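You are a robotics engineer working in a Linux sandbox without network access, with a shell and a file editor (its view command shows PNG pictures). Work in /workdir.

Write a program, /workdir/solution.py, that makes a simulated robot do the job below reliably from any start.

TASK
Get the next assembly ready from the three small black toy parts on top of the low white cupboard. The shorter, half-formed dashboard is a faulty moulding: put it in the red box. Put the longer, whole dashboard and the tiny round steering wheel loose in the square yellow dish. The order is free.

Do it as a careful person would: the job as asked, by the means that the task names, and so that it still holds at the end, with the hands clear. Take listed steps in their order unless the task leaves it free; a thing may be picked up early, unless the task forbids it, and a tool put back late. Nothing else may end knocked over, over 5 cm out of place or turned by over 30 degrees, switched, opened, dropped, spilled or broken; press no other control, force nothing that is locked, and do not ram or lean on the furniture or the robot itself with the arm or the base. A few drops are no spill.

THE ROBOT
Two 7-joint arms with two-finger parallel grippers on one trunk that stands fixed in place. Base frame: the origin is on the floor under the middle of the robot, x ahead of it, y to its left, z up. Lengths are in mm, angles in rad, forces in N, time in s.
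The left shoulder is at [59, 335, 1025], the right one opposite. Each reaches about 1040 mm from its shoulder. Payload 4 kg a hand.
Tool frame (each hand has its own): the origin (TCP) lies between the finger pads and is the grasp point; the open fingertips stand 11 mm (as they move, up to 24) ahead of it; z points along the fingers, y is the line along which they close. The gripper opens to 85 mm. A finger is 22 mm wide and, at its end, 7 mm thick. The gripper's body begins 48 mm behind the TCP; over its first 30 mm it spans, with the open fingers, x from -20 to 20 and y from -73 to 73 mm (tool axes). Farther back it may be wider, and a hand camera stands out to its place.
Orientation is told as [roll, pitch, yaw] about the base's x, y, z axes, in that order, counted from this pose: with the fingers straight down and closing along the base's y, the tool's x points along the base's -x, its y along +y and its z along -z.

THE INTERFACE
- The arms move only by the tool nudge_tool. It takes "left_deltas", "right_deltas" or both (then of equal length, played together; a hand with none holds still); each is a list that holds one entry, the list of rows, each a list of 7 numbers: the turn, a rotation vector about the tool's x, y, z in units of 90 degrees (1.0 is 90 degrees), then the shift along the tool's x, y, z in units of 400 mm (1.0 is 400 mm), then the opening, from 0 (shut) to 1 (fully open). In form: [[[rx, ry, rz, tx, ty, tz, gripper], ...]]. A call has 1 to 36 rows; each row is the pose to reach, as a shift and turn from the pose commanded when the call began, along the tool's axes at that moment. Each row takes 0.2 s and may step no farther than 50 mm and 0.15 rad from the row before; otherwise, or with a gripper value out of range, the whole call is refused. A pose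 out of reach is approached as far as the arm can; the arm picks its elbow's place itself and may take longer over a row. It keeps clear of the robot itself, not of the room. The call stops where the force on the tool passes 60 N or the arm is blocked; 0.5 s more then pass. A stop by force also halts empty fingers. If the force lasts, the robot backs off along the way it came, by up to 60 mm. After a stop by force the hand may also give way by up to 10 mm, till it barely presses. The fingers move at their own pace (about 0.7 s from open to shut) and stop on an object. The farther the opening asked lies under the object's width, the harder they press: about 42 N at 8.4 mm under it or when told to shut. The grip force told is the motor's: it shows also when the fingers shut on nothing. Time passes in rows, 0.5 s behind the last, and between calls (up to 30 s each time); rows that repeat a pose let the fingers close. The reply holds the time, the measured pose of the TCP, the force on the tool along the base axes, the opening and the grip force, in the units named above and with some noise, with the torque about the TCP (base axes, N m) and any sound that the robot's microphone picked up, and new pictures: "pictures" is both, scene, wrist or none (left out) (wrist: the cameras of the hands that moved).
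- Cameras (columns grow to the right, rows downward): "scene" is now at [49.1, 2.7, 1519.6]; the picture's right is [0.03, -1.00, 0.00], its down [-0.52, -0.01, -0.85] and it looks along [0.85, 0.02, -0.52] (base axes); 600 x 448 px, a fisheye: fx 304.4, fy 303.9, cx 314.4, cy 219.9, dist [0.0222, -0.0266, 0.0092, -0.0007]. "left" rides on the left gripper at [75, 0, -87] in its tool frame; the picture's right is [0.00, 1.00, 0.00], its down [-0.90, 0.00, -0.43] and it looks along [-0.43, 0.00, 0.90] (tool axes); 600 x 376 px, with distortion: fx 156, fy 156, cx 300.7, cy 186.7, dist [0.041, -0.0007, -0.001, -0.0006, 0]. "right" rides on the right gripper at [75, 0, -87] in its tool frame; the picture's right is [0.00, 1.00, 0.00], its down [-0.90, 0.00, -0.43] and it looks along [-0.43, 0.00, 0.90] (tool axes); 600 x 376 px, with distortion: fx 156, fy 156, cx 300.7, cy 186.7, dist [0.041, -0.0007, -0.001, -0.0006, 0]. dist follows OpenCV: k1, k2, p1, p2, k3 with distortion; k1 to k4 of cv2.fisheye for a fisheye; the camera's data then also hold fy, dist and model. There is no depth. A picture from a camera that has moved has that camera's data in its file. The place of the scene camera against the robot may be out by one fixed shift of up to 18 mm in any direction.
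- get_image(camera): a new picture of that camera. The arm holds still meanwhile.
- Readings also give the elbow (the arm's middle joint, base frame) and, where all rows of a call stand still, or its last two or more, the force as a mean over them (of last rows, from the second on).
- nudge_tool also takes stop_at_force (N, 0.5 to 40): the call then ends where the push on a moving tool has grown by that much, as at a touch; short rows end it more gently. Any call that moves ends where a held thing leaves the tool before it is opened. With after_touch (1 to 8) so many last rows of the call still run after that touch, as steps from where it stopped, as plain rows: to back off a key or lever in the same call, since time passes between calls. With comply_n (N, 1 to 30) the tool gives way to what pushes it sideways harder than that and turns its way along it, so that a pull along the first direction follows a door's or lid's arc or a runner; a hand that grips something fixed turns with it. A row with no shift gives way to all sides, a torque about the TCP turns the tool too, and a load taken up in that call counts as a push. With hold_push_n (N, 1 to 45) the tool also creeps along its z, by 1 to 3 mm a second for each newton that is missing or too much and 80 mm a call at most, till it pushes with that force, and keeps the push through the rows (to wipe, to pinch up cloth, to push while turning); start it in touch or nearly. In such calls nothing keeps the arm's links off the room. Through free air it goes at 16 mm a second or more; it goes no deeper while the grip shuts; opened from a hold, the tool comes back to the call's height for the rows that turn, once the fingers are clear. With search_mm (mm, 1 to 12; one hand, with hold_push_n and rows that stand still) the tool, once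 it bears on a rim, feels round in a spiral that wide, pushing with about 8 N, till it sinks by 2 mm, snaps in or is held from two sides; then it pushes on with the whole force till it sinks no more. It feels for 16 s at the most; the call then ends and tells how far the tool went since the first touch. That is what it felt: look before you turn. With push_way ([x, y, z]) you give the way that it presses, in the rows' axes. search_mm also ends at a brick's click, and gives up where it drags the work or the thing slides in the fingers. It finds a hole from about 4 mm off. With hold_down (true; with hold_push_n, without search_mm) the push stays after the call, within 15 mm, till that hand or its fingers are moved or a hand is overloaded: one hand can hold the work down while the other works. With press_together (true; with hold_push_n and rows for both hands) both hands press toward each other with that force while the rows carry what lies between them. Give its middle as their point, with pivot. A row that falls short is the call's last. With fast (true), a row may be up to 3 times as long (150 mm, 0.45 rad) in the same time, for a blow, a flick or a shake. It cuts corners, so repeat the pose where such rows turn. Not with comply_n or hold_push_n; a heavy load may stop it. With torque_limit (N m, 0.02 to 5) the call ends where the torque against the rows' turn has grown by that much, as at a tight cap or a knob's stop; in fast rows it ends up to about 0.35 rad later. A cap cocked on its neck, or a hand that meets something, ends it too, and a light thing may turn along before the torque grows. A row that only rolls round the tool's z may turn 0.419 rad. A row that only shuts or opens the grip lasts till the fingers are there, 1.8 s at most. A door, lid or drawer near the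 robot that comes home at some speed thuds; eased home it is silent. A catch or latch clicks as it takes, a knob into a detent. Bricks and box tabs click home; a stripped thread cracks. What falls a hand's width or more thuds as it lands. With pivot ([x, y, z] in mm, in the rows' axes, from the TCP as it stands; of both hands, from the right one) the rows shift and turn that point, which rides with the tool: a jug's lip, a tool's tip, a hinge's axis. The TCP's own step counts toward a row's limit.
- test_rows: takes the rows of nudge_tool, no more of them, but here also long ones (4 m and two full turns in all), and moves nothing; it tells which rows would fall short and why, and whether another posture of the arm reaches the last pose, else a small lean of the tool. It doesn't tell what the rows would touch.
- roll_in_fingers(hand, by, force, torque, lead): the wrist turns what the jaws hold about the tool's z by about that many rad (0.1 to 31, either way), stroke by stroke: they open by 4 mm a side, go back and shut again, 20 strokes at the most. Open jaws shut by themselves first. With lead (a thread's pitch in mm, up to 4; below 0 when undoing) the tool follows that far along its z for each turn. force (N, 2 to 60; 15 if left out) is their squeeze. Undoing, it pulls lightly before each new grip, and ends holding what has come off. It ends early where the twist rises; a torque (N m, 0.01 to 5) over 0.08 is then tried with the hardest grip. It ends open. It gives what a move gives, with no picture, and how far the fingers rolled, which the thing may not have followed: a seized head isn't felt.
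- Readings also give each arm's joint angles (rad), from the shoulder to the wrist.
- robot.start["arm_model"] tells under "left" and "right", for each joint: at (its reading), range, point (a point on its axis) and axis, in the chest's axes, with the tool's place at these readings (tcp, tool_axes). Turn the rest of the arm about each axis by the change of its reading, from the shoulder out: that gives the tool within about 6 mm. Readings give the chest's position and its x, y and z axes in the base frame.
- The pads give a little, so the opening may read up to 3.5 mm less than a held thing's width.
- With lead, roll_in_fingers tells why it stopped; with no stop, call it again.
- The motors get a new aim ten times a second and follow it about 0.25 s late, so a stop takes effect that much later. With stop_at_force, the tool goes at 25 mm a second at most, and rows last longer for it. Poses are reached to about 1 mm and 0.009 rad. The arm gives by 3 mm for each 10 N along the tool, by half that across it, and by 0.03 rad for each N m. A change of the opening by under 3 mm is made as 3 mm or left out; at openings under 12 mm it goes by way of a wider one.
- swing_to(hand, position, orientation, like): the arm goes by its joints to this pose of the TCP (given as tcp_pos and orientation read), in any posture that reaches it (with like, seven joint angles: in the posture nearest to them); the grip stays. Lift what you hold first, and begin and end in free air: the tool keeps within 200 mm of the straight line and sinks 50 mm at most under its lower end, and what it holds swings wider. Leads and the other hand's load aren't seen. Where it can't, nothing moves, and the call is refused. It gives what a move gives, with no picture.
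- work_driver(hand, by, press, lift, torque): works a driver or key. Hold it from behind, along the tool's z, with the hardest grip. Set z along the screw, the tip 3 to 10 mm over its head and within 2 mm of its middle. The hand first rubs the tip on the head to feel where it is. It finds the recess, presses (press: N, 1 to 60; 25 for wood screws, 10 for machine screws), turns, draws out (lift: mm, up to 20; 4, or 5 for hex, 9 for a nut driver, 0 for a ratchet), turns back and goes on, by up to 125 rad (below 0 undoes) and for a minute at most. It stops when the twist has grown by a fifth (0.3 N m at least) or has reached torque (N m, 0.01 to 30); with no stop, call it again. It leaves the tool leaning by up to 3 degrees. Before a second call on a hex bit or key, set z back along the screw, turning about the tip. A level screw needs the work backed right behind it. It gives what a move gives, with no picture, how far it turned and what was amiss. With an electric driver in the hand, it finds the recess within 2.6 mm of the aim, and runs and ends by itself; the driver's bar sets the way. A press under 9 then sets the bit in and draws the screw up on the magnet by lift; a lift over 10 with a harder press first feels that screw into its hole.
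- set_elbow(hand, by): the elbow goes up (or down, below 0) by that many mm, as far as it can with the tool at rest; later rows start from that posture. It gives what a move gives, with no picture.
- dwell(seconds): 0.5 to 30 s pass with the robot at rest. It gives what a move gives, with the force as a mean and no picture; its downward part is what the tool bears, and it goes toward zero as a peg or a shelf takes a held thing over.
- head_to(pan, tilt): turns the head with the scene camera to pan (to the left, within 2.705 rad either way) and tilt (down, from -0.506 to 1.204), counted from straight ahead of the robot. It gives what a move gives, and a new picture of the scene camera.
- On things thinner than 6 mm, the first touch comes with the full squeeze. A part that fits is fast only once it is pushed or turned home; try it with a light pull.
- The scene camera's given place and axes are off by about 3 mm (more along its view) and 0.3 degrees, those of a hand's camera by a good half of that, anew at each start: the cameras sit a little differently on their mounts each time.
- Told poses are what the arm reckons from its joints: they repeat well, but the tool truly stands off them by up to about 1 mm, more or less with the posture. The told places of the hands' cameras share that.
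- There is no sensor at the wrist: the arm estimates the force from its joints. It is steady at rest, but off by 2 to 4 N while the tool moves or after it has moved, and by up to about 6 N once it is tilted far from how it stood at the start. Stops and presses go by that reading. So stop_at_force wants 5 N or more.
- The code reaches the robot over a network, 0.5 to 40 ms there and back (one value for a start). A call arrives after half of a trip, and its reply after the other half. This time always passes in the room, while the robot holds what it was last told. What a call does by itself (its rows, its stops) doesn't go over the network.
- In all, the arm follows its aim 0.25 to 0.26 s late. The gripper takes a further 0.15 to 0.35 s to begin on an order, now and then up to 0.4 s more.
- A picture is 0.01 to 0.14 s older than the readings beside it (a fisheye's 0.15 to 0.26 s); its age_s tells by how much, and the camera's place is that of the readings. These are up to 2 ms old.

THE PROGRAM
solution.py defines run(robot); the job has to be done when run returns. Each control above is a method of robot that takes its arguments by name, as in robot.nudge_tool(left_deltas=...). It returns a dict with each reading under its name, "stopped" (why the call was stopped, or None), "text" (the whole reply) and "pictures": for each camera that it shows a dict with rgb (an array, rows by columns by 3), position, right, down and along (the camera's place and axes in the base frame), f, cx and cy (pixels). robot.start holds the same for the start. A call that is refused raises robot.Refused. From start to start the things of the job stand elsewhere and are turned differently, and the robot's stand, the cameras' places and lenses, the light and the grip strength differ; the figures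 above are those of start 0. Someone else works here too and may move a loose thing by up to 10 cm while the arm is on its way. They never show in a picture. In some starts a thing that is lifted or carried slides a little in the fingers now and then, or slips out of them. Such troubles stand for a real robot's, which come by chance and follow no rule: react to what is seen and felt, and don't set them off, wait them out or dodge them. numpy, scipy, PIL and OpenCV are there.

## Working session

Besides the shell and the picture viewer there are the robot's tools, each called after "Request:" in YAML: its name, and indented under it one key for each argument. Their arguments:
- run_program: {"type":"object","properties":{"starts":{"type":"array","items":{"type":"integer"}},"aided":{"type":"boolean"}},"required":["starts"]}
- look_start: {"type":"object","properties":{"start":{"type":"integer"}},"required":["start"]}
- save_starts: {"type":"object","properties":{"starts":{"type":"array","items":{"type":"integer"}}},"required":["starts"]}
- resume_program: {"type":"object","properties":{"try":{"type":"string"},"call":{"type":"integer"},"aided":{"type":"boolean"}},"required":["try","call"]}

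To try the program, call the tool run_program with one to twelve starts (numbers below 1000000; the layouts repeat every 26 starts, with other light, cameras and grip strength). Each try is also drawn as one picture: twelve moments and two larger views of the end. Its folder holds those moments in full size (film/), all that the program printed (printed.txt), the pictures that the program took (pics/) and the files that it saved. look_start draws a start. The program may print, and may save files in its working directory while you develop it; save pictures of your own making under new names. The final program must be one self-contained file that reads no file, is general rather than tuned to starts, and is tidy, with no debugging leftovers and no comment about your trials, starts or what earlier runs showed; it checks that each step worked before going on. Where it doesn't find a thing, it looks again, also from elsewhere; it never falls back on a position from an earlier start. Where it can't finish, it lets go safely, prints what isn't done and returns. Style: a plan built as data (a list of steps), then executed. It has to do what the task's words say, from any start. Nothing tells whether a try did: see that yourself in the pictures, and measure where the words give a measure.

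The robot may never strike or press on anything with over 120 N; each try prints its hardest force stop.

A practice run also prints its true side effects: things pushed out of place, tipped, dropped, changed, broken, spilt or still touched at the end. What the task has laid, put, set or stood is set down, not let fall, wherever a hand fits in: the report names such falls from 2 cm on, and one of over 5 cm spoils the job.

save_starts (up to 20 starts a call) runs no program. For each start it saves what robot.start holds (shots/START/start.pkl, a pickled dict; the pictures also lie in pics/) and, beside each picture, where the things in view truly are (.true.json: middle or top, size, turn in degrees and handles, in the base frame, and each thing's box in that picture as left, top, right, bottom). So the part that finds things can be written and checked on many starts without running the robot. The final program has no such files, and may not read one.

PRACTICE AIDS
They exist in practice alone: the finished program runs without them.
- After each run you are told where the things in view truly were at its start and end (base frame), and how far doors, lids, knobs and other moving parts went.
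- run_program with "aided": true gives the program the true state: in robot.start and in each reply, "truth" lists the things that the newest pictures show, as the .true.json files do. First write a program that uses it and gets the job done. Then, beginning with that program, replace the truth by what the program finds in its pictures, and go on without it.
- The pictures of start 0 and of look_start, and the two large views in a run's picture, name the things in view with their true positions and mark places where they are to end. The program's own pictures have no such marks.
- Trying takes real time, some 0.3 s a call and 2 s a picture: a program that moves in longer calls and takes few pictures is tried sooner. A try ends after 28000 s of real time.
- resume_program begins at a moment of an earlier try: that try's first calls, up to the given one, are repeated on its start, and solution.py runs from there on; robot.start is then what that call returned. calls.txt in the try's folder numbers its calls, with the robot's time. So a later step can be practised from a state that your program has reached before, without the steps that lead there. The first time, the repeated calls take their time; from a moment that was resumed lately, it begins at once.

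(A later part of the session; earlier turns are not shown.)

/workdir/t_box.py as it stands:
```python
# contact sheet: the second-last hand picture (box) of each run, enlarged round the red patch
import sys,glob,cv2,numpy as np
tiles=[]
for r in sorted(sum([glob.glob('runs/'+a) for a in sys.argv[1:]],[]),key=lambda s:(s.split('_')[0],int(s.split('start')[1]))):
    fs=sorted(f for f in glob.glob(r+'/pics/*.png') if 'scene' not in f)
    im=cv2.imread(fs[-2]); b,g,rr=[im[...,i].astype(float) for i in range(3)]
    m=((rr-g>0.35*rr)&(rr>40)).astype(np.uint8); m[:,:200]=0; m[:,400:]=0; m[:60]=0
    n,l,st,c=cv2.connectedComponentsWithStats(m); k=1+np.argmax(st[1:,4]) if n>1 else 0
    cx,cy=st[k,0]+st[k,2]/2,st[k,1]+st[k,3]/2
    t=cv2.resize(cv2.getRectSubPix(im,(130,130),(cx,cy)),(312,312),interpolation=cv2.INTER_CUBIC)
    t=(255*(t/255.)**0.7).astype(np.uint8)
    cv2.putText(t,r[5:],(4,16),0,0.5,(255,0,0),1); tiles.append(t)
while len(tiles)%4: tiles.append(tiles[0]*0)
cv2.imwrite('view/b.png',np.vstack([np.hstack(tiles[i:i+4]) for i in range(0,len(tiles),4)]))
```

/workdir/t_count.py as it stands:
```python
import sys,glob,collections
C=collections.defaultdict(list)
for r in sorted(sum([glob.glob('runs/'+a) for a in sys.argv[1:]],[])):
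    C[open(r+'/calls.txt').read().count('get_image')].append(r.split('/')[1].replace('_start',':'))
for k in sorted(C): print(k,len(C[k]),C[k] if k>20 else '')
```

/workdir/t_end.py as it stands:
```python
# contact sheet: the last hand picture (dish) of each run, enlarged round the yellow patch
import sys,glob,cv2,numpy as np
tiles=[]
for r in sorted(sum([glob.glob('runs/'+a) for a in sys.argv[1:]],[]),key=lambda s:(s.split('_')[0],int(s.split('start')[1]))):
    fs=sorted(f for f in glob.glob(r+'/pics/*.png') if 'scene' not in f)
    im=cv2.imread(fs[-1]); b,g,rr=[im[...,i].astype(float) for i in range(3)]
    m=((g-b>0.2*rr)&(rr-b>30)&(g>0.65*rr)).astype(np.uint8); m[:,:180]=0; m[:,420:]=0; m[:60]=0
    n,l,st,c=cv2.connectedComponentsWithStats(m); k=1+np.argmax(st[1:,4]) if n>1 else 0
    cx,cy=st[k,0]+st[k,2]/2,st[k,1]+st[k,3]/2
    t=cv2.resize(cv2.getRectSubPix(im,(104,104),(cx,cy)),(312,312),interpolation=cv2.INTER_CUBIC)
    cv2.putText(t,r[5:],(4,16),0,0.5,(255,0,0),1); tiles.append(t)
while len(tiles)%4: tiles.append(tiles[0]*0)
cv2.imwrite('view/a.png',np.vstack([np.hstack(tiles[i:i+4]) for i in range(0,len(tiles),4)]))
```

Request:
run_program:
  starts: [49426,60971,89858,118745,147632,176519,205146,231433,234320,263207,292094,320981]

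```text
start 49426: the program ran to its end; ended at 126 s after 79 calls; force stops 0; side effects: none; picture: runs/027_start49426/film.png
truly, at the start (base frame, mm): half-moulded toy dashboard middle [732.0, 27.0, 807.0], turned 0.0 degrees; red reject box middle [821.0, -145.0, 817.0], turned -163.0 degrees; bare toy dashboard middle [637.0, -63.0, 806.0], turned -89.0 degrees; yellow weighing dish middle [597.0, 79.0, 810.0], turned 124.0 degrees; parts bin middle [740.0, -300.0, 862.0], turned -93.0 degrees
truly, at the end (base frame, mm): half-moulded toy dashboard middle [822.0, -155.0, 809.0], turned -21.0 degrees; red reject box middle [821.0, -145.0, 817.0], turned -163.0 degrees; bare toy dashboard middle [598.0, 76.0, 808.0], turned -53.0 degrees; yellow weighing dish middle [597.0, 79.0, 810.0], turned 124.0 degrees; toy steering wheel middle [590.0, 59.0, 807.0], turned 5.0 degrees; lot card middle [560.0, 560.0, 761.0], turned -94.0 degrees
truly, parts that move: right supply cupboard door turns from 0 (shut) to 108 (open) degrees: 0 at the start, 0 to 0 on the way, 0 at the end; left supply cupboard door turns from 0 (shut) to 108 (open) degrees: 0 at the start, 0 to 0 on the way, 0 at the end
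Done: every part was seen lying in its place.

start 60971: the program ran to its end; ended at 143 s after 80 calls; force stops 0; side effects: none; picture: runs/027_start60971/film.png
truly, at the start (base frame, mm): half-moulded toy dashboard middle [782.0, 27.0, 807.0], turned 0.0 degrees; red reject box middle [873.0, -97.0, 817.0], turned -46.0 degrees; bare toy dashboard middle [687.0, -63.0, 806.0], turned -89.0 degrees; yellow weighing dish middle [768.0, 214.0, 810.0], turned -146.0 degrees
truly, at the end (base frame, mm): half-moulded toy dashboard middle [882.0, -103.0, 809.0], turned 30.0 degrees; red reject box middle [873.0, -97.0, 817.0], turned -46.0 degrees; bare toy dashboard middle [781.0, 212.0, 808.0], turned -32.0 degrees; yellow weighing dish middle [768.0, 214.0, 810.0], turned -146.0 degrees; toy steering wheel middle [750.0, 206.0, 807.0], turned -63.0 degrees; lot card middle [610.0, 560.0, 761.0], turned -94.0 degrees
truly, parts that move: left supply cupboard door turns from 0 (shut) to 108 (open) degrees: 0 at the start, 0 to 0 on the way, 0 at the end
Done: every part was seen lying in its place.

start 89858: the program ran to its end; ended at 144 s after 79 calls; force stops 0; side effects: none; picture: runs/027_start89858/film.png
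truly, at the start (base frame, mm): half-moulded toy dashboard middle [732.0, -23.0, 807.0], turned 0.0 degrees; red reject box middle [878.0, -122.0, 817.0], turned -133.0 degrees; bare toy dashboard middle [637.0, -113.0, 806.0], turned -89.0 degrees; yellow weighing dish middle [687.0, 152.0, 810.0], turned -93.0 degrees; tape dispenser middle [840.0, 170.0, 836.0], turned -80.0 degrees; lot card middle [560.0, 510.0, 761.0], turned -94.0 degrees; parts bin middle [740.0, -350.0, 862.0], turned -93.0 degrees
truly, at the end (base frame, mm): half-moulded toy dashboard middle [890.0, -126.0, 809.0], turned 23.0 degrees; red reject box middle [878.0, -122.0, 817.0], turned -133.0 degrees; bare toy dashboard middle [677.0, 146.0, 808.0], turned -144.0 degrees; yellow weighing dish middle [687.0, 152.0, 810.0], turned -93.0 degrees; toy steering wheel middle [687.0, 169.0, 805.0], turned 20.0 degrees; lot card middle [560.0, 510.0, 761.0], turned -94.0 degrees
truly, parts that move: left supply cupboard door turns from 0 (shut) to 108 (open) degrees: 0 at the start, 0 to 0 on the way, 0 at the end; right supply cupboard door turns from 0 (shut) to 108 (open) degrees: 0 at the start, 0 to 0 on the way, 0 at the end
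Done: every part was seen lying in its place.

start 118745: the program ran to its end; ended at 140 s after 80 calls; force stops 0; side effects: none; picture: runs/027_start118745/film.png
truly, at the start (base frame, mm): half-moulded toy dashboard middle [732.0, 28.0, 807.0], turned 0.0 degrees; red reject box middle [855.0, -12.0, 817.0], turned 17.0 degrees; bare toy dashboard middle [637.0, -63.0, 806.0], turned -89.0 degrees; yellow weighing dish middle [613.0, 206.0, 810.0], turned -7.0 degrees; parts bin middle [740.0, -300.0, 862.0], turned -93.0 degrees; lot card middle [560.0, 560.0, 761.0], turned -94.0 degrees; tape dispenser middle [840.0, 220.0, 836.0], turned -80.0 degrees
truly, at the end (base frame, mm): half-moulded toy dashboard middle [867.0, -19.0, 809.0], turned 26.0 degrees; red reject box middle [855.0, -12.0, 817.0], turned 16.0 degrees; bare toy dashboard middle [615.0, 214.0, 808.0], turned -7.0 degrees; yellow weighing dish middle [613.0, 206.0, 810.0], turned -7.0 degrees; lot card middle [560.0, 560.0, 761.0], turned -94.0 degrees
truly, parts that move: left supply cupboard door turns from 0 (shut) to 108 (open) degrees: 0 at the start, 0 to 0 on the way, 0 at the end; right supply cupboard door turns from 0 (shut) to 108 (open) degrees: 0 at the start, 0 to 0 on the way, 0 at the end
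Done: every part was seen lying in its place.

start 147632: the program ran to its end; ended at 147 s after 84 calls; force stops 0; side effects: none; picture: runs/027_start147632/film.png
truly, at the start (base frame, mm): half-moulded toy dashboard middle [732.0, -23.0, 807.0], turned 0.0 degrees; red reject box middle [903.0, 4.0, 817.0], turned -112.0 degrees; bare toy dashboard middle [637.0, -113.0, 806.0], turned -89.0 degrees; yellow weighing dish middle [601.0, 238.0, 810.0], turned 33.0 degrees
truly, at the end (base frame, mm): red reject box middle [903.0, 4.0, 817.0], turned -112.0 degrees; bare toy dashboard middle [590.0, 241.0, 808.0], turned -116.0 degrees; yellow weighing dish middle [601.0, 237.0, 810.0], turned 33.0 degrees; toy steering wheel middle [624.0, 241.0, 805.0], turned 109.0 degrees; lot card middle [560.0, 510.0, 761.0], turned -94.0 degrees
truly, parts that move: right supply cupboard door turns from 0 (shut) to 108 (open) degrees: 0 at the start, 0 to 0 on the way, 0 at the end; left supply cupboard door turns from 0 (shut) to 108 (open) degrees: 0 at the start, 0 to 0 on the way, 0 at the end
Done: every part was seen lying in its place.

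start 176519: the program ran to its end; ended at 127 s after 79 calls; force stops 0; side effects: none; picture: runs/027_start176519/film.png
truly, at the start (base frame, mm): half-moulded toy dashboard middle [732.0, -73.0, 807.0], turned 0.0 degrees; red reject box middle [863.0, -14.0, 817.0], turned -173.0 degrees; bare toy dashboard middle [637.0, -163.0, 806.0], turned -89.0 degrees; yellow weighing dish middle [622.0, -41.0, 810.0], turned -94.0 degrees; parts bin middle [740.0, -400.0, 862.0], turned -93.0 degrees
truly, at the end (base frame, mm): half-moulded toy dashboard middle [870.0, -20.0, 809.0], turned 30.0 degrees; red reject box middle [863.0, -14.0, 817.0], turned -173.0 degrees; bare toy dashboard middle [610.0, -37.0, 808.0], turned -123.0 degrees; yellow weighing dish middle [622.0, -41.0, 810.0], turned -94.0 degrees; lot card middle [560.0, 460.0, 761.0], turned -94.0 degrees
truly, parts that move: left supply cupboard door turns from 0 (shut) to 108 (open) degrees: 0 at the start, 0 to 0 on the way, 0 at the end; right supply cupboard door turns from 0 (shut) to 108 (open) degrees: 0 at the start, 0 to 0 on the way, 0 at the end
Done: every part was seen lying in its place.

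start 205146: the program ran to its end; ended at 137 s after 80 calls; force stops 0; side effects: none; picture: runs/027_start205146/film.png
truly, at the start (base frame, mm): half-moulded toy dashboard middle [782.0, -73.0, 807.0], turned 0.0 degrees; red reject box middle [926.0, -53.0, 817.0], turned 8.0 degrees; bare toy dashboard middle [687.0, -163.0, 806.0], turned -89.0 degrees; yellow weighing dish middle [740.0, 194.0, 810.0], turned 18.0 degrees
truly, at the end (base frame, mm): half-moulded toy dashboard middle [929.0, -61.0, 809.0], turned 16.0 degrees; red reject box middle [926.0, -53.0, 817.0], turned 8.0 degrees; bare toy dashboard middle [742.0, 191.0, 808.0], turned -11.0 degrees; yellow weighing dish middle [740.0, 194.0, 810.0], turned 18.0 degrees; toy steering wheel middle [722.0, 185.0, 805.0], turned -57.0 degrees; lot card middle [610.0, 460.0, 761.0], turned -94.0 degrees
truly, parts that move: left supply cupboard door turns from 0 (shut) to 108 (open) degrees: 0 at the start, 0 to 0 on the way, 0 at the end; right supply cupboard door turns from 0 (shut) to 108 (open) degrees: 0 at the start, 0 to 0 on the way, 0 at the end
Done: every part was seen lying in its place.

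start 231433: the program ran to its end; ended at 134 s after 78 calls; force stops 0; side effects: none; picture: runs/027_start231433/film.png
truly, at the start (base frame, mm): half-moulded toy dashboard middle [782.0, -23.0, 807.0], turned 0.0 degrees; red reject box middle [927.0, -6.0, 817.0], turned 135.0 degrees; bare toy dashboard middle [687.0, -113.0, 806.0], turned -89.0 degrees; yellow weighing dish middle [712.0, 233.0, 810.0], turned 45.0 degrees
truly, at the end (base frame, mm): half-moulded toy dashboard middle [945.0, -11.0, 809.0], turned 29.0 degrees; red reject box middle [927.0, -6.0, 817.0], turned 135.0 degrees; bare toy dashboard middle [718.0, 238.0, 808.0], turned -122.0 degrees; yellow weighing dish middle [712.0, 233.0, 810.0], turned 45.0 degrees; toy steering wheel middle [695.0, 222.0, 807.0], turned 37.0 degrees; lot card middle [610.0, 510.0, 761.0], turned -94.0 degrees
truly, parts that move: left supply cupboard door turns from 0 (shut) to 108 (open) degrees: 0 at the start, 0 to 0 on the way, 0 at the end; right supply cupboard door turns from 0 (shut) to 108 (open) degrees: 0 at the start, 0 to 0 on the way, 0 at the end
Done: every part was seen lying in its place.

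start 234320: the program ran to its end; ended at 144 s after 84 calls; force stops 0; side effects: none; picture: runs/027_start234320/film.png
truly, at the start (base frame, mm): half-moulded toy dashboard middle [732.0, 27.0, 807.0], turned 0.0 degrees; red reject box middle [733.0, -96.0, 817.0], turned -150.0 degrees; bare toy dashboard middle [637.0, -63.0, 806.0], turned -89.0 degrees; yellow weighing dish middle [611.0, 112.0, 810.0], turned -121.0 degrees; parts bin middle [740.0, -300.0, 862.0], turned -93.0 degrees
truly, at the end (base frame, mm): red reject box middle [733.0, -96.0, 817.0], turned -150.0 degrees; bare toy dashboard middle [620.0, 117.0, 808.0], turned -3.0 degrees; yellow weighing dish middle [611.0, 112.0, 810.0], turned -121.0 degrees; toy steering wheel middle [598.0, 95.0, 807.0], turned -102.0 degrees; lot card middle [560.0, 560.0, 761.0], turned -94.0 degrees
truly, parts that move: left supply cupboard door turns from 0 (shut) to 108 (open) degrees: 0 at the start, 0 to 0 on the way, 0 at the end; right supply cupboard door turns from 0 (shut) to 108 (open) degrees: 0 at the start, 0 to 0 on the way, 0 at the end
Done: every part was seen lying in its place.

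start 263207: the program ran to its end; ended at 168 s after 89 calls; force stops 0; side effects: none; picture: runs/027_start263207/film.png
truly, at the start (base frame, mm): half-moulded toy dashboard middle [832.0, -73.0, 807.0], turned 0.0 degrees; red reject box middle [947.0, -81.0, 817.0], turned -30.0 degrees; bare toy dashboard middle [737.0, -163.0, 806.0], turned -89.0 degrees; yellow weighing dish middle [808.0, 59.0, 810.0], turned -115.0 degrees
truly, at the end (base frame, mm): half-moulded toy dashboard middle [968.0, -94.0, 809.0], turned 10.0 degrees; red reject box middle [947.0, -81.0, 817.0], turned -30.0 degrees; bare toy dashboard middle [822.0, 69.0, 808.0], turned 17.0 degrees; yellow weighing dish middle [808.0, 59.0, 810.0], turned -115.0 degrees; toy steering wheel middle [800.0, 50.0, 805.0], turned 23.0 degrees
truly, parts that move: left supply cupboard door turns from 0 (shut) to 108 (open) degrees: 0 at the start, 0 to 0 on the way, 0 at the end; right supply cupboard door turns from 0 (shut) to 108 (open) degrees: 0 at the start, 0 to 0 on the way, 0 at the end
Done: every part was seen lying in its place.

start 292094: the program ran to its end; ended at 141 s after 86 calls; force stops 0; side effects: none; picture: runs/027_start292094/film.png
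truly, at the start (base frame, mm): half-moulded toy dashboard middle [782.0, -23.0, 807.0], turned 0.0 degrees; red reject box middle [817.0, -172.0, 817.0], turned -130.0 degrees; bare toy dashboard middle [687.0, -113.0, 806.0], turned -89.0 degrees; yellow weighing dish middle [746.0, 78.0, 810.0], turned -28.0 degrees; parts bin middle [790.0, -350.0, 862.0], turned -93.0 degrees
truly, at the end (base frame, mm): half-moulded toy dashboard middle [818.0, -186.0, 809.0], turned 3.0 degrees; red reject box middle [817.0, -172.0, 817.0], turned -130.0 degrees; bare toy dashboard middle [742.0, 62.0, 808.0], turned -27.0 degrees; yellow weighing dish middle [746.0, 78.0, 810.0], turned -28.0 degrees; toy steering wheel middle [741.0, 94.0, 805.0], turned -144.0 degrees; lot card middle [610.0, 510.0, 761.0], turned -94.0 degrees
truly, parts that move: left supply cupboard door turns from 0 (shut) to 108 (open) degrees: 0 at the start, 0 to 0 on the way, 0 at the end; right supply cupboard door turns from 0 (shut) to 108 (open) degrees: 0 at the start, 0 to 0 on the way, 0 at the end
Done: every part was seen lying in its place.

start 320981: the program ran to its end; ended at 141 s after 79 calls; force stops 0; side effects: none; picture: runs/027_start320981/film.png
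truly, at the start (base frame, mm): half-moulded toy dashboard middle [782.0, -22.0, 807.0], turned 0.0 degrees; red reject box middle [892.0, -163.0, 817.0], turned 70.0 degrees; bare toy dashboard middle [687.0, -113.0, 806.0], turned -89.0 degrees; yellow weighing dish middle [667.0, 241.0, 810.0], turned -43.0 degrees
truly, at the end (base frame, mm): half-moulded toy dashboard middle [904.0, -177.0, 809.0], turned -4.0 degrees; red reject box middle [892.0, -163.0, 817.0], turned 70.0 degrees; bare toy dashboard middle [676.0, 237.0, 808.0], turned -150.0 degrees; yellow weighing dish middle [667.0, 241.0, 810.0], turned -43.0 degrees; toy steering wheel middle [653.0, 241.0, 805.0], turned 61.0 degrees; lot card middle [610.0, 510.0, 761.0], turned -94.0 degrees
truly, parts that move: left supply cupboard door turns from 0 (shut) to 108 (open) degrees: 0 at the start, 0 to 0 on the way, 0 at the end; right supply cupboard door turns from 0 (shut) to 108 (open) degrees: 0 at the start, 0 to 0 on the way, 0 at the end
Done: every part was seen lying in its place.
```

```bash
cd /workdir && cat > sheet.sh <<'EOF'
#!/bin/bash
python3 t_end.py "$@" && python3 t_box.py "$@" && python3 -c "
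import cv2,numpy as np
a=cv2.imread('view/a.png');b=cv2.imread('view/b.png')
cv2.imwrite('view/c.png',cv2.resize(np.hstack([a,b]),None,fx=0.6,fy=0.6,interpolation=cv2.INTER_AREA))"; python3 t_count.py "$@"
EOF
chmod +x sheet.sh; ./sheet.sh '027*'
```

```text
20 10 
21 2 ['027:234320', '027:263207']
```

View /workdir/view/c.png

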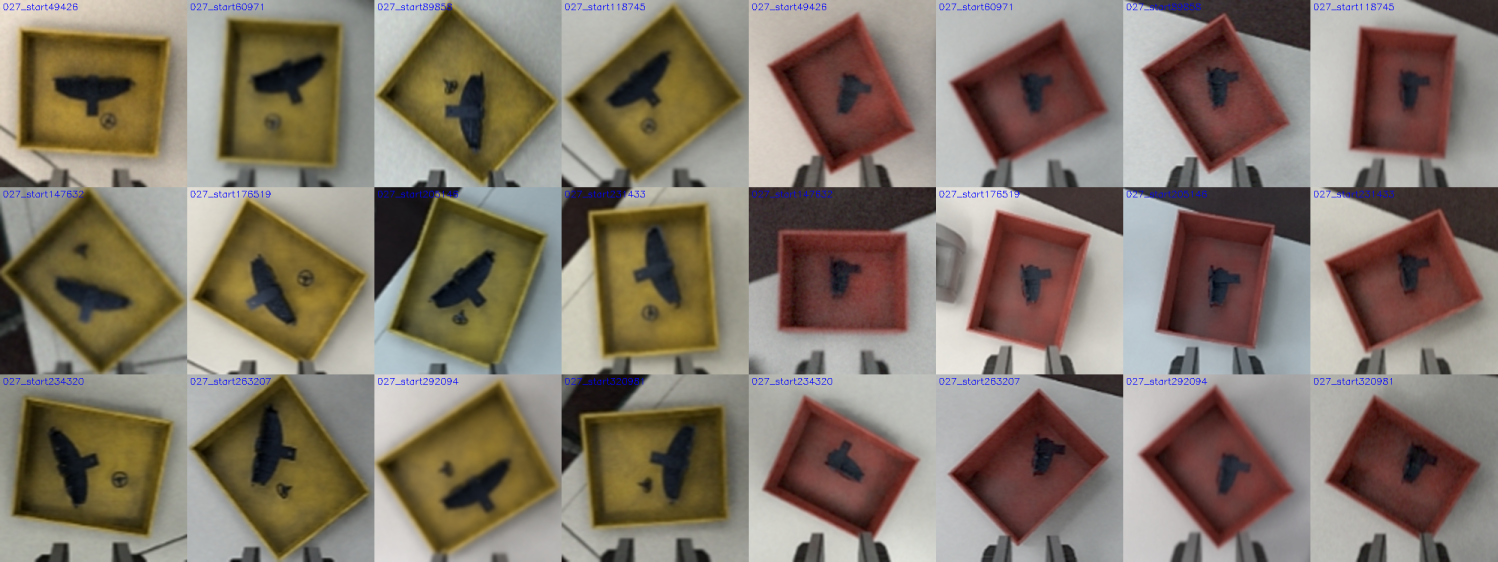

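Request:
run_program:
  starts: [349868,378755,407642,436529,465156,491443,494330,523217,552104,580991,609878,638765]

```text
start 349868: the program ran to its end; ended at 139 s after 80 calls; force stops 0; side effects: none; picture: runs/028_start349868/film.png
truly, at the start (base frame, mm): half-moulded toy dashboard middle [832.0, 27.0, 807.0], turned 0.0 degrees; red reject box middle [897.0, -49.0, 817.0], turned -3.0 degrees; bare toy dashboard middle [737.0, -63.0, 806.0], turned -89.0 degrees; yellow weighing dish middle [810.0, 177.0, 810.0], turned -27.0 degrees
truly, at the end (base frame, mm): half-moulded toy dashboard middle [911.0, -53.0, 809.0], turned 12.0 degrees; red reject box middle [897.0, -49.0, 817.0], turned -3.0 degrees; bare toy dashboard middle [814.0, 170.0, 808.0], turned -54.0 degrees; yellow weighing dish middle [810.0, 177.0, 810.0], turned -27.0 degrees; toy steering wheel middle [790.0, 185.0, 807.0], turned 155.0 degrees
truly, parts that move: left supply cupboard door turns from 0 (shut) to 108 (open) degrees: 0 at the start, 0 to 0 on the way, 0 at the end; right supply cupboard door turns from 0 (shut) to 108 (open) degrees: 0 at the start, 0 to 0 on the way, 0 at the end
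Done: every part was seen lying in its place.

start 378755: the program ran to its end; ended at 139 s after 83 calls; force stops 0; side effects: none; picture: runs/028_start378755/film.png
truly, at the start (base frame, mm): half-moulded toy dashboard middle [782.0, 27.0, 807.0], turned 0.0 degrees; red reject box middle [803.0, -76.0, 817.0], turned 9.0 degrees; bare toy dashboard middle [687.0, -63.0, 806.0], turned -89.0 degrees; yellow weighing dish middle [663.0, 249.0, 810.0], turned 97.0 degrees
truly, at the end (base frame, mm): red reject box middle [803.0, -76.0, 817.0], turned 9.0 degrees; bare toy dashboard middle [651.0, 251.0, 808.0], turned -111.0 degrees; yellow weighing dish middle [663.0, 249.0, 810.0], turned 97.0 degrees; toy steering wheel middle [679.0, 237.0, 805.0], turned 85.0 degrees
truly, parts that move: left supply cupboard door turns from 0 (shut) to 108 (open) degrees: 0 at the start, 0 to 0 on the way, 0 at the end; right supply cupboard door turns from 0 (shut) to 108 (open) degrees: 0 at the start, 0 to 0 on the way, 0 at the end
Done: every part was seen lying in its place.

start 407642: the program ran to its end; ended at 143 s after 85 calls; force stops 0; side effects: none; picture: runs/028_start407642/film.png
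truly, at the start (base frame, mm): half-moulded toy dashboard middle [732.0, -22.0, 807.0], turned 0.0 degrees; red reject box middle [861.0, -42.0, 817.0], turned 64.0 degrees; bare toy dashboard middle [637.0, -113.0, 806.0], turned -89.0 degrees; yellow weighing dish middle [640.0, 124.0, 810.0], turned 68.0 degrees
truly, at the end (base frame, mm): half-moulded toy dashboard middle [868.0, -51.0, 809.0], turned 17.0 degrees; red reject box middle [861.0, -42.0, 817.0], turned 64.0 degrees; bare toy dashboard middle [630.0, 121.0, 808.0], turned -149.0 degrees; yellow weighing dish middle [640.0, 124.0, 810.0], turned 68.0 degrees; toy steering wheel middle [645.0, 144.0, 807.0], turned -68.0 degrees; lot card middle [560.0, 510.0, 761.0], turned -94.0 degrees
truly, parts that move: left supply cupboard door turns from 0 (shut) to 108 (open) degrees: 0 at the start, 0 to 0 on the way, 0 at the end; right supply cupboard door turns from 0 (shut) to 108 (open) degrees: 0 at the start, 0 to 0 on the way, 0 at the end
Done: every part was seen lying in its place.

start 436529: the program ran to its end; ended at 138 s after 85 calls; force stops 0; side effects: none; picture: runs/028_start436529/film.png
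truly, at the start (base frame, mm): half-moulded toy dashboard middle [782.0, -72.0, 807.0], turned 0.0 degrees; red reject box middle [867.0, -202.0, 817.0], turned 123.0 degrees; bare toy dashboard middle [687.0, -163.0, 806.0], turned -89.0 degrees; yellow weighing dish middle [748.0, 47.0, 810.0], turned -76.0 degrees
truly, at the end (base frame, mm): half-moulded toy dashboard middle [868.0, -213.0, 809.0], turned 10.0 degrees; red reject box middle [867.0, -202.0, 817.0], turned 123.0 degrees; bare toy dashboard middle [736.0, 42.0, 808.0], turned -85.0 degrees; yellow weighing dish middle [748.0, 47.0, 810.0], turned -76.0 degrees; toy steering wheel middle [761.0, 37.0, 807.0], turned 9.0 degrees; lot card middle [610.0, 460.0, 761.0], turned -94.0 degrees
truly, parts that move: left supply cupboard door turns from 0 (shut) to 108 (open) degrees: 0 at the start, 0 to 0 on the way, 0 at the end; right supply cupboard door turns from 0 (shut) to 108 (open) degrees: 0 at the start, 0 to 0 on the way, 0 at the end
Done: every part was seen lying in its place.

start 465156: the program ran to its end; ended at 132 s after 80 calls; force stops 0; side effects: none; picture: runs/028_start465156/film.png
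truly, at the start (base frame, mm): half-moulded toy dashboard middle [732.0, -22.0, 807.0], turned 0.0 degrees; red reject box middle [882.0, -37.0, 817.0], turned -133.0 degrees; bare toy dashboard middle [637.0, -113.0, 806.0], turned -89.0 degrees; yellow weighing dish middle [606.0, 248.0, 810.0], turned -43.0 degrees; parts bin middle [740.0, -350.0, 862.0], turned -93.0 degrees
truly, at the end (base frame, mm): half-moulded toy dashboard middle [898.0, -39.0, 809.0], turned 36.0 degrees; red reject box middle [882.0, -37.0, 817.0], turned -133.0 degrees; bare toy dashboard middle [600.0, 238.0, 808.0], turned -44.0 degrees; yellow weighing dish middle [606.0, 248.0, 810.0], turned -43.0 degrees; toy steering wheel middle [627.0, 250.0, 805.0], turned 169.0 degrees; lot card middle [560.0, 510.0, 761.0], turned -94.0 degrees
truly, parts that move: left supply cupboard door turns from 0 (shut) to 108 (open) degrees: 0 at the start, 0 to 0 on the way, 0 at the end; right supply cupboard door turns from 0 (shut) to 108 (open) degrees: 0 at the start, 0 to 0 on the way, 0 at the end
Done: every part was seen lying in its place.

start 491443: the program ran to its end; ended at 129 s after 79 calls; force stops 0; side effects: none; picture: runs/028_start491443/film.png
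truly, at the start (base frame, mm): half-moulded toy dashboard middle [732.0, -73.0, 807.0], turned 0.0 degrees; red reject box middle [894.0, -114.0, 817.0], turned -24.0 degrees; bare toy dashboard middle [637.0, -163.0, 806.0], turned -89.0 degrees; yellow weighing dish middle [617.0, 141.0, 810.0], turned -15.0 degrees
truly, at the end (base frame, mm): half-moulded toy dashboard middle [901.0, -124.0, 809.0], turned -9.0 degrees; red reject box middle [894.0, -114.0, 817.0], turned -24.0 degrees; bare toy dashboard middle [620.0, 145.0, 808.0], turned -14.0 degrees; yellow weighing dish middle [617.0, 141.0, 810.0], turned -15.0 degrees; lot card middle [560.0, 460.0, 761.0], turned -94.0 degrees
truly, parts that move: left supply cupboard door turns from 0 (shut) to 108 (open) degrees: 0 at the start, 0 to 0 on the way, 0 at the end; right supply cupboard door turns from 0 (shut) to 108 (open) degrees: 0 at the start, 0 to 0 on the way, 0 at the end
Done: every part was seen lying in its place.

start 494330: the program ran to its end; ended at 136 s after 78 calls; force stops 0; side effects: none; picture: runs/028_start494330/film.png
truly, at the start (base frame, mm): half-moulded toy dashboard middle [782.0, 27.0, 807.0], turned 0.0 degrees; red reject box middle [898.0, 6.0, 817.0], turned -80.0 degrees; bare toy dashboard middle [687.0, -63.0, 806.0], turned -89.0 degrees; yellow weighing dish middle [658.0, 250.0, 810.0], turned 18.0 degrees; parts bin middle [790.0, -300.0, 862.0], turned -93.0 degrees
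truly, at the end (base frame, mm): half-moulded toy dashboard middle [909.0, -5.0, 809.0], turned 5.0 degrees; red reject box middle [898.0, 6.0, 817.0], turned -80.0 degrees; bare toy dashboard middle [663.0, 251.0, 808.0], turned -134.0 degrees; yellow weighing dish middle [658.0, 250.0, 810.0], turned 18.0 degrees; toy steering wheel middle [644.0, 242.0, 805.0], turned 91.0 degrees; lot card middle [610.0, 560.0, 761.0], turned -94.0 degrees
truly, parts that move: left supply cupboard door turns from 0 (shut) to 108 (open) degrees: 0 at the start, 0 to 0 on the way, 0 at the end; right supply cupboard door turns from 0 (shut) to 108 (open) degrees: 0 at the start, 0 to 0 on the way, 0 at the end
Done: every part was seen lying in its place.

start 523217: the program ran to its end; ended at 144 s after 83 calls; force stops 0; side effects: none; picture: runs/028_start523217/film.png
truly, at the start (base frame, mm): half-moulded toy dashboard middle [832.0, -72.0, 807.0], turned 0.0 degrees; red reject box middle [959.0, -165.0, 817.0], turned -167.0 degrees; bare toy dashboard middle [737.0, -163.0, 806.0], turned -89.0 degrees; yellow weighing dish middle [763.0, 41.0, 810.0], turned 22.0 degrees
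truly, at the end (base frame, mm): half-moulded toy dashboard middle [975.0, -173.0, 809.0], turned -9.0 degrees; red reject box middle [959.0, -165.0, 817.0], turned -167.0 degrees; bare toy dashboard middle [751.0, 47.0, 808.0], turned -125.0 degrees; yellow weighing dish middle [763.0, 41.0, 810.0], turned 22.0 degrees; toy steering wheel middle [780.0, 43.0, 807.0], turned 36.0 degrees; lot card middle [660.0, 460.0, 761.0], turned -94.0 degrees
truly, parts that move: left supply cupboard door turns from 0 (shut) to 108 (open) degrees: 0 at the start, 0 to 0 on the way, 0 at the end; right supply cupboard door turns from 0 (shut) to 108 (open) degrees: 0 at the start, 0 to 0 on the way, 0 at the end
Done: every part was seen lying in its place.

start 552104: the program ran to its end; ended at 136 s after 79 calls; force stops 0; side effects: none; picture: runs/028_start552104/film.png
truly, at the start (base frame, mm): half-moulded toy dashboard middle [832.0, 27.0, 807.0], turned 0.0 degrees; red reject box middle [850.0, -64.0, 817.0], turned 47.0 degrees; bare toy dashboard middle [737.0, -63.0, 806.0], turned -89.0 degrees; yellow weighing dish middle [818.0, 272.0, 810.0], turned 165.0 degrees; parts bin middle [840.0, -300.0, 862.0], turned -93.0 degrees
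truly, at the end (base frame, mm): half-moulded toy dashboard middle [846.0, -76.0, 809.0], turned -46.0 degrees; red reject box middle [850.0, -64.0, 817.0], turned 47.0 degrees; bare toy dashboard middle [823.0, 262.0, 808.0], turned -54.0 degrees; yellow weighing dish middle [818.0, 272.0, 810.0], turned 165.0 degrees; toy steering wheel middle [797.0, 274.0, 807.0], turned -62.0 degrees
truly, parts that move: left supply cupboard door turns from 0 (shut) to 108 (open) degrees: 0 at the start, 0 to 0 on the way, 0 at the end; right supply cupboard door turns from 0 (shut) to 108 (open) degrees: 0 at the start, 0 to 0 on the way, 0 at the end
Done: every part was seen lying in its place.

start 580991: the program ran to its end; ended at 140 s after 85 calls; force stops 0; side effects: none; picture: runs/028_start580991/film.png
truly, at the start (base frame, mm): half-moulded toy dashboard middle [832.0, -72.0, 807.0], turned 0.0 degrees; red reject box middle [945.0, -58.0, 817.0], turned -179.0 degrees; bare toy dashboard middle [737.0, -163.0, 806.0], turned -89.0 degrees; yellow weighing dish middle [772.0, 61.0, 810.0], turned 11.0 degrees
truly, at the end (base frame, mm): half-moulded toy dashboard middle [971.0, -60.0, 809.0], turned 25.0 degrees; red reject box middle [945.0, -58.0, 817.0], turned -179.0 degrees; bare toy dashboard middle [772.0, 69.0, 808.0], turned -117.0 degrees; yellow weighing dish middle [772.0, 61.0, 810.0], turned 11.0 degrees; toy steering wheel middle [754.0, 54.0, 805.0], turned 128.0 degrees
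truly, parts that move: left supply cupboard door turns from 0 (shut) to 108 (open) degrees: 0 at the start, 0 to 0 on the way, 0 at the end; right supply cupboard door turns from 0 (shut) to 108 (open) degrees: 0 at the start, 0 to 0 on the way, 0 at the end
Done: every part was seen lying in its place.

start 609878: the program ran to its end; ended at 138 s after 80 calls; force stops 0; side effects: none; picture: runs/028_start609878/film.png
truly, at the start (base frame, mm): half-moulded toy dashboard middle [782.0, -23.0, 807.0], turned 0.0 degrees; red reject box middle [843.0, -109.0, 817.0], turned -130.0 degrees; bare toy dashboard middle [687.0, -113.0, 806.0], turned -89.0 degrees; yellow weighing dish middle [642.0, 182.0, 810.0], turned -177.0 degrees; lot card middle [610.0, 510.0, 761.0], turned -94.0 degrees
truly, at the end (base frame, mm): half-moulded toy dashboard middle [846.0, -119.0, 809.0], turned 20.0 degrees; red reject box middle [843.0, -109.0, 817.0], turned -130.0 degrees; bare toy dashboard middle [643.0, 188.0, 808.0], turned -110.0 degrees; yellow weighing dish middle [642.0, 182.0, 810.0], turned -177.0 degrees; toy steering wheel middle [623.0, 179.0, 805.0], turned 49.0 degrees; lot card middle [610.0, 510.0, 761.0], turned -94.0 degrees
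truly, parts that move: left supply cupboard door turns from 0 (shut) to 108 (open) degrees: 0 at the start, 0 to 0 on the way, 0 at the end; right supply cupboard door turns from 0 (shut) to 108 (open) degrees: 0 at the start, 0 to 0 on the way, 0 at the end
Done: every part was seen lying in its place.

start 638765: the program ran to its end; ended at 140 s after 81 calls; force stops 0; side effects: none; picture: runs/028_start638765/film.png
truly, at the start (base frame, mm): red reject box middle [844.0, -217.0, 817.0], turned 40.0 degrees; bare toy dashboard middle [687.0, -163.0, 806.0], turned -89.0 degrees; yellow weighing dish middle [675.0, 184.0, 810.0], turned -12.0 degrees; parts bin middle [790.0, -400.0, 862.0], turned -93.0 degrees
truly, at the end (base frame, mm): half-moulded toy dashboard middle [848.0, -226.0, 809.0], turned 9.0 degrees; red reject box middle [844.0, -217.0, 817.0], turned 40.0 degrees; bare toy dashboard middle [686.0, 187.0, 808.0], turned -134.0 degrees; yellow weighing dish middle [675.0, 184.0, 810.0], turned -12.0 degrees; lot card middle [610.0, 460.0, 761.0], turned -94.0 degrees
truly, parts that move: left supply cupboard door turns from 0 (shut) to 108 (open) degrees: 0 at the start, 0 to 0 on the way, 0 at the end; right supply cupboard door turns from 0 (shut) to 108 (open) degrees: 0 at the start, 0 to 0 on the way, 0 at the end
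Done: every part was seen lying in its place.
```

Request:
run_program:
  starts: [667652,696539]

```text
start 667652: the program ran to its end; ended at 145 s after 81 calls; force stops 0; side effects: none; picture: runs/029_start667652/film.png
truly, at the start (base frame, mm): half-moulded toy dashboard middle [782.0, 27.0, 807.0], turned 0.0 degrees; red reject box middle [938.0, -62.0, 817.0], turned -129.0 degrees; bare toy dashboard middle [687.0, -63.0, 806.0], turned -89.0 degrees; yellow weighing dish middle [745.0, 140.0, 810.0], turned 82.0 degrees
truly, at the end (base frame, mm): half-moulded toy dashboard middle [960.0, -59.0, 809.0], turned 22.0 degrees; red reject box middle [938.0, -62.0, 817.0], turned -129.0 degrees; bare toy dashboard middle [740.0, 135.0, 808.0], turned -145.0 degrees; yellow weighing dish middle [745.0, 140.0, 810.0], turned 82.0 degrees
truly, parts that move: left supply cupboard door turns from 0 (shut) to 108 (open) degrees: 0 at the start, 0 to 0 on the way, 0 at the end; right supply cupboard door turns from 0 (shut) to 108 (open) degrees: 0 at the start, 0 to 0 on the way, 0 at the end
Done: every part was seen lying in its place.

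start 696539: the program ran to its end; ended at 154 s after 84 calls; force stops 0; side effects: none; picture: runs/029_start696539/film.png
truly, at the start (base frame, mm): half-moulded toy dashboard middle [732.0, -72.0, 807.0], turned 0.0 degrees; red reject box middle [779.0, -245.0, 817.0], turned -42.0 degrees; bare toy dashboard middle [637.0, -163.0, 806.0], turned -89.0 degrees; yellow weighing dish middle [704.0, 190.0, 810.0], turned 174.0 degrees
truly, at the end (base frame, mm): half-moulded toy dashboard middle [771.0, -244.0, 809.0], turned -19.0 degrees; red reject box middle [779.0, -245.0, 817.0], turned -42.0 degrees; bare toy dashboard middle [708.0, 192.0, 808.0], turned -115.0 degrees; yellow weighing dish middle [704.0, 190.0, 810.0], turned 174.0 degrees; lot card middle [560.0, 460.0, 761.0], turned -94.0 degrees
truly, parts that move: left supply cupboard door turns from 0 (shut) to 108 (open) degrees: 0 at the start, 0 to 0 on the way, 0 at the end; right supply cupboard door turns from 0 (shut) to 108 (open) degrees: 0 at the start, 0 to 0 on the way, 0 at the end
Done: every part was seen lying in its place.
```

```bash
cd /workdir && ./sheet.sh '028*' '029*'; md5sum solution.py runs/029*/solution.py runs/027_start49426/solution.py
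```

```text
20 11 
21 3 ['028:378755', '028:523217', '029:667652']
7dd21d4660ba7779ec6e4e1d480d69a3  solution.py
7dd21d4660ba7779ec6e4e1d480d69a3  runs/029_start667652/solution.py
7dd21d4660ba7779ec6e4e1d480d69a3  runs/029_start696539/solution.py
7dd21d4660ba7779ec6e4e1d480d69a3  runs/027_start49426/solution.py
```

View /workdir/view/c.png

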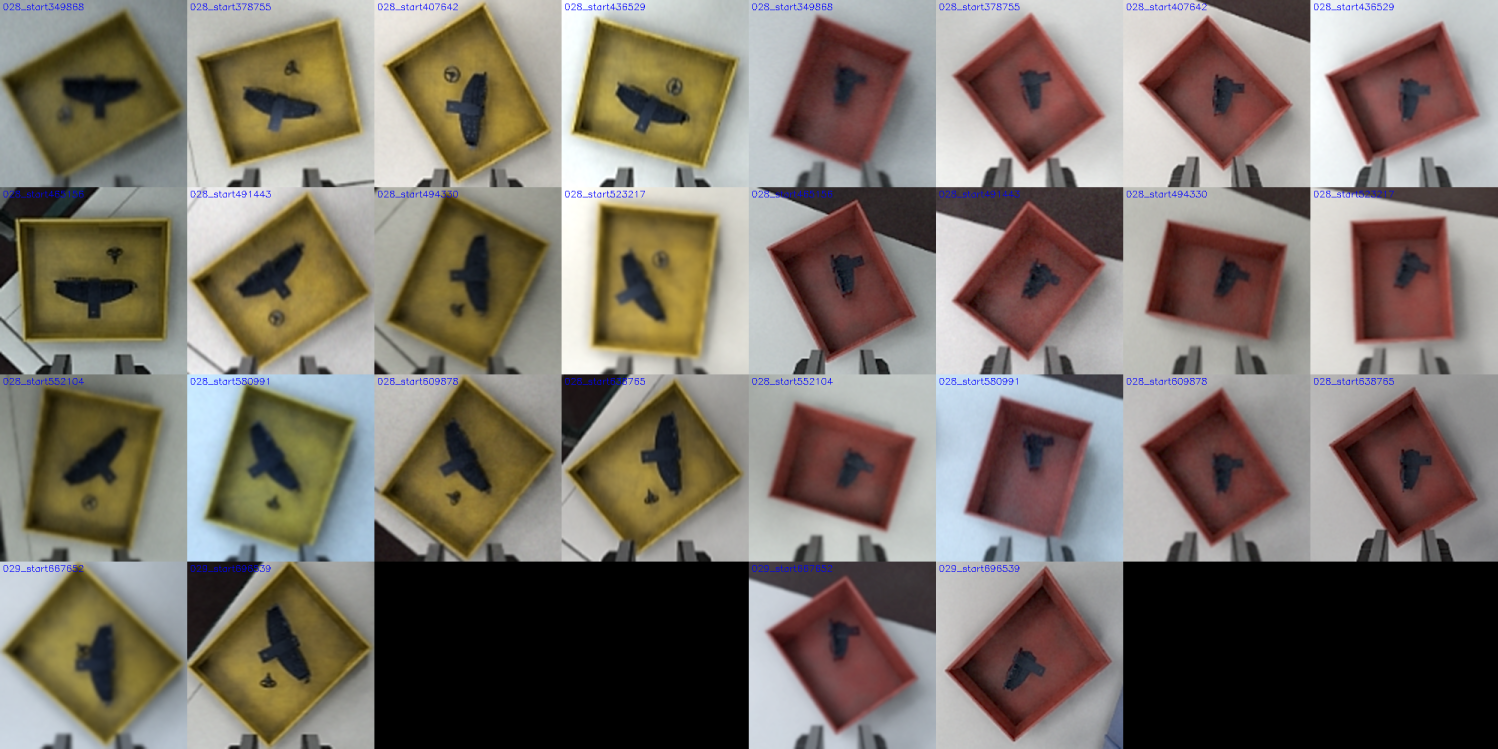

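```bash
cd /workdir && python3 t_end.py '029_start667652' && python3 -c "
import cv2
a=cv2.imread('view/a.png')[:312,:312]; cv2.imwrite('view/b.png',cv2.resize(a,None,fx=1.6,fy=1.6,interpolation=cv2.INTER_CUBIC))"
```

```text
(no output)
```

View /workdir/view/b.png

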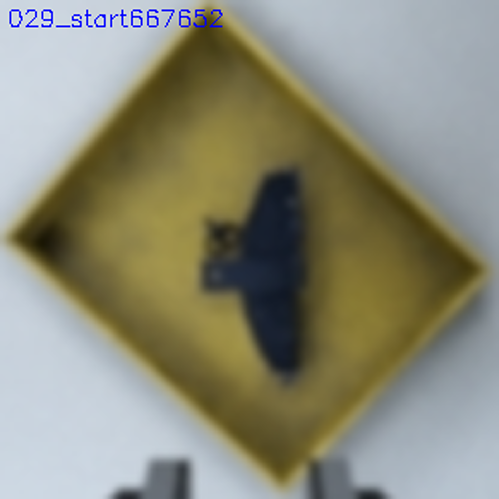

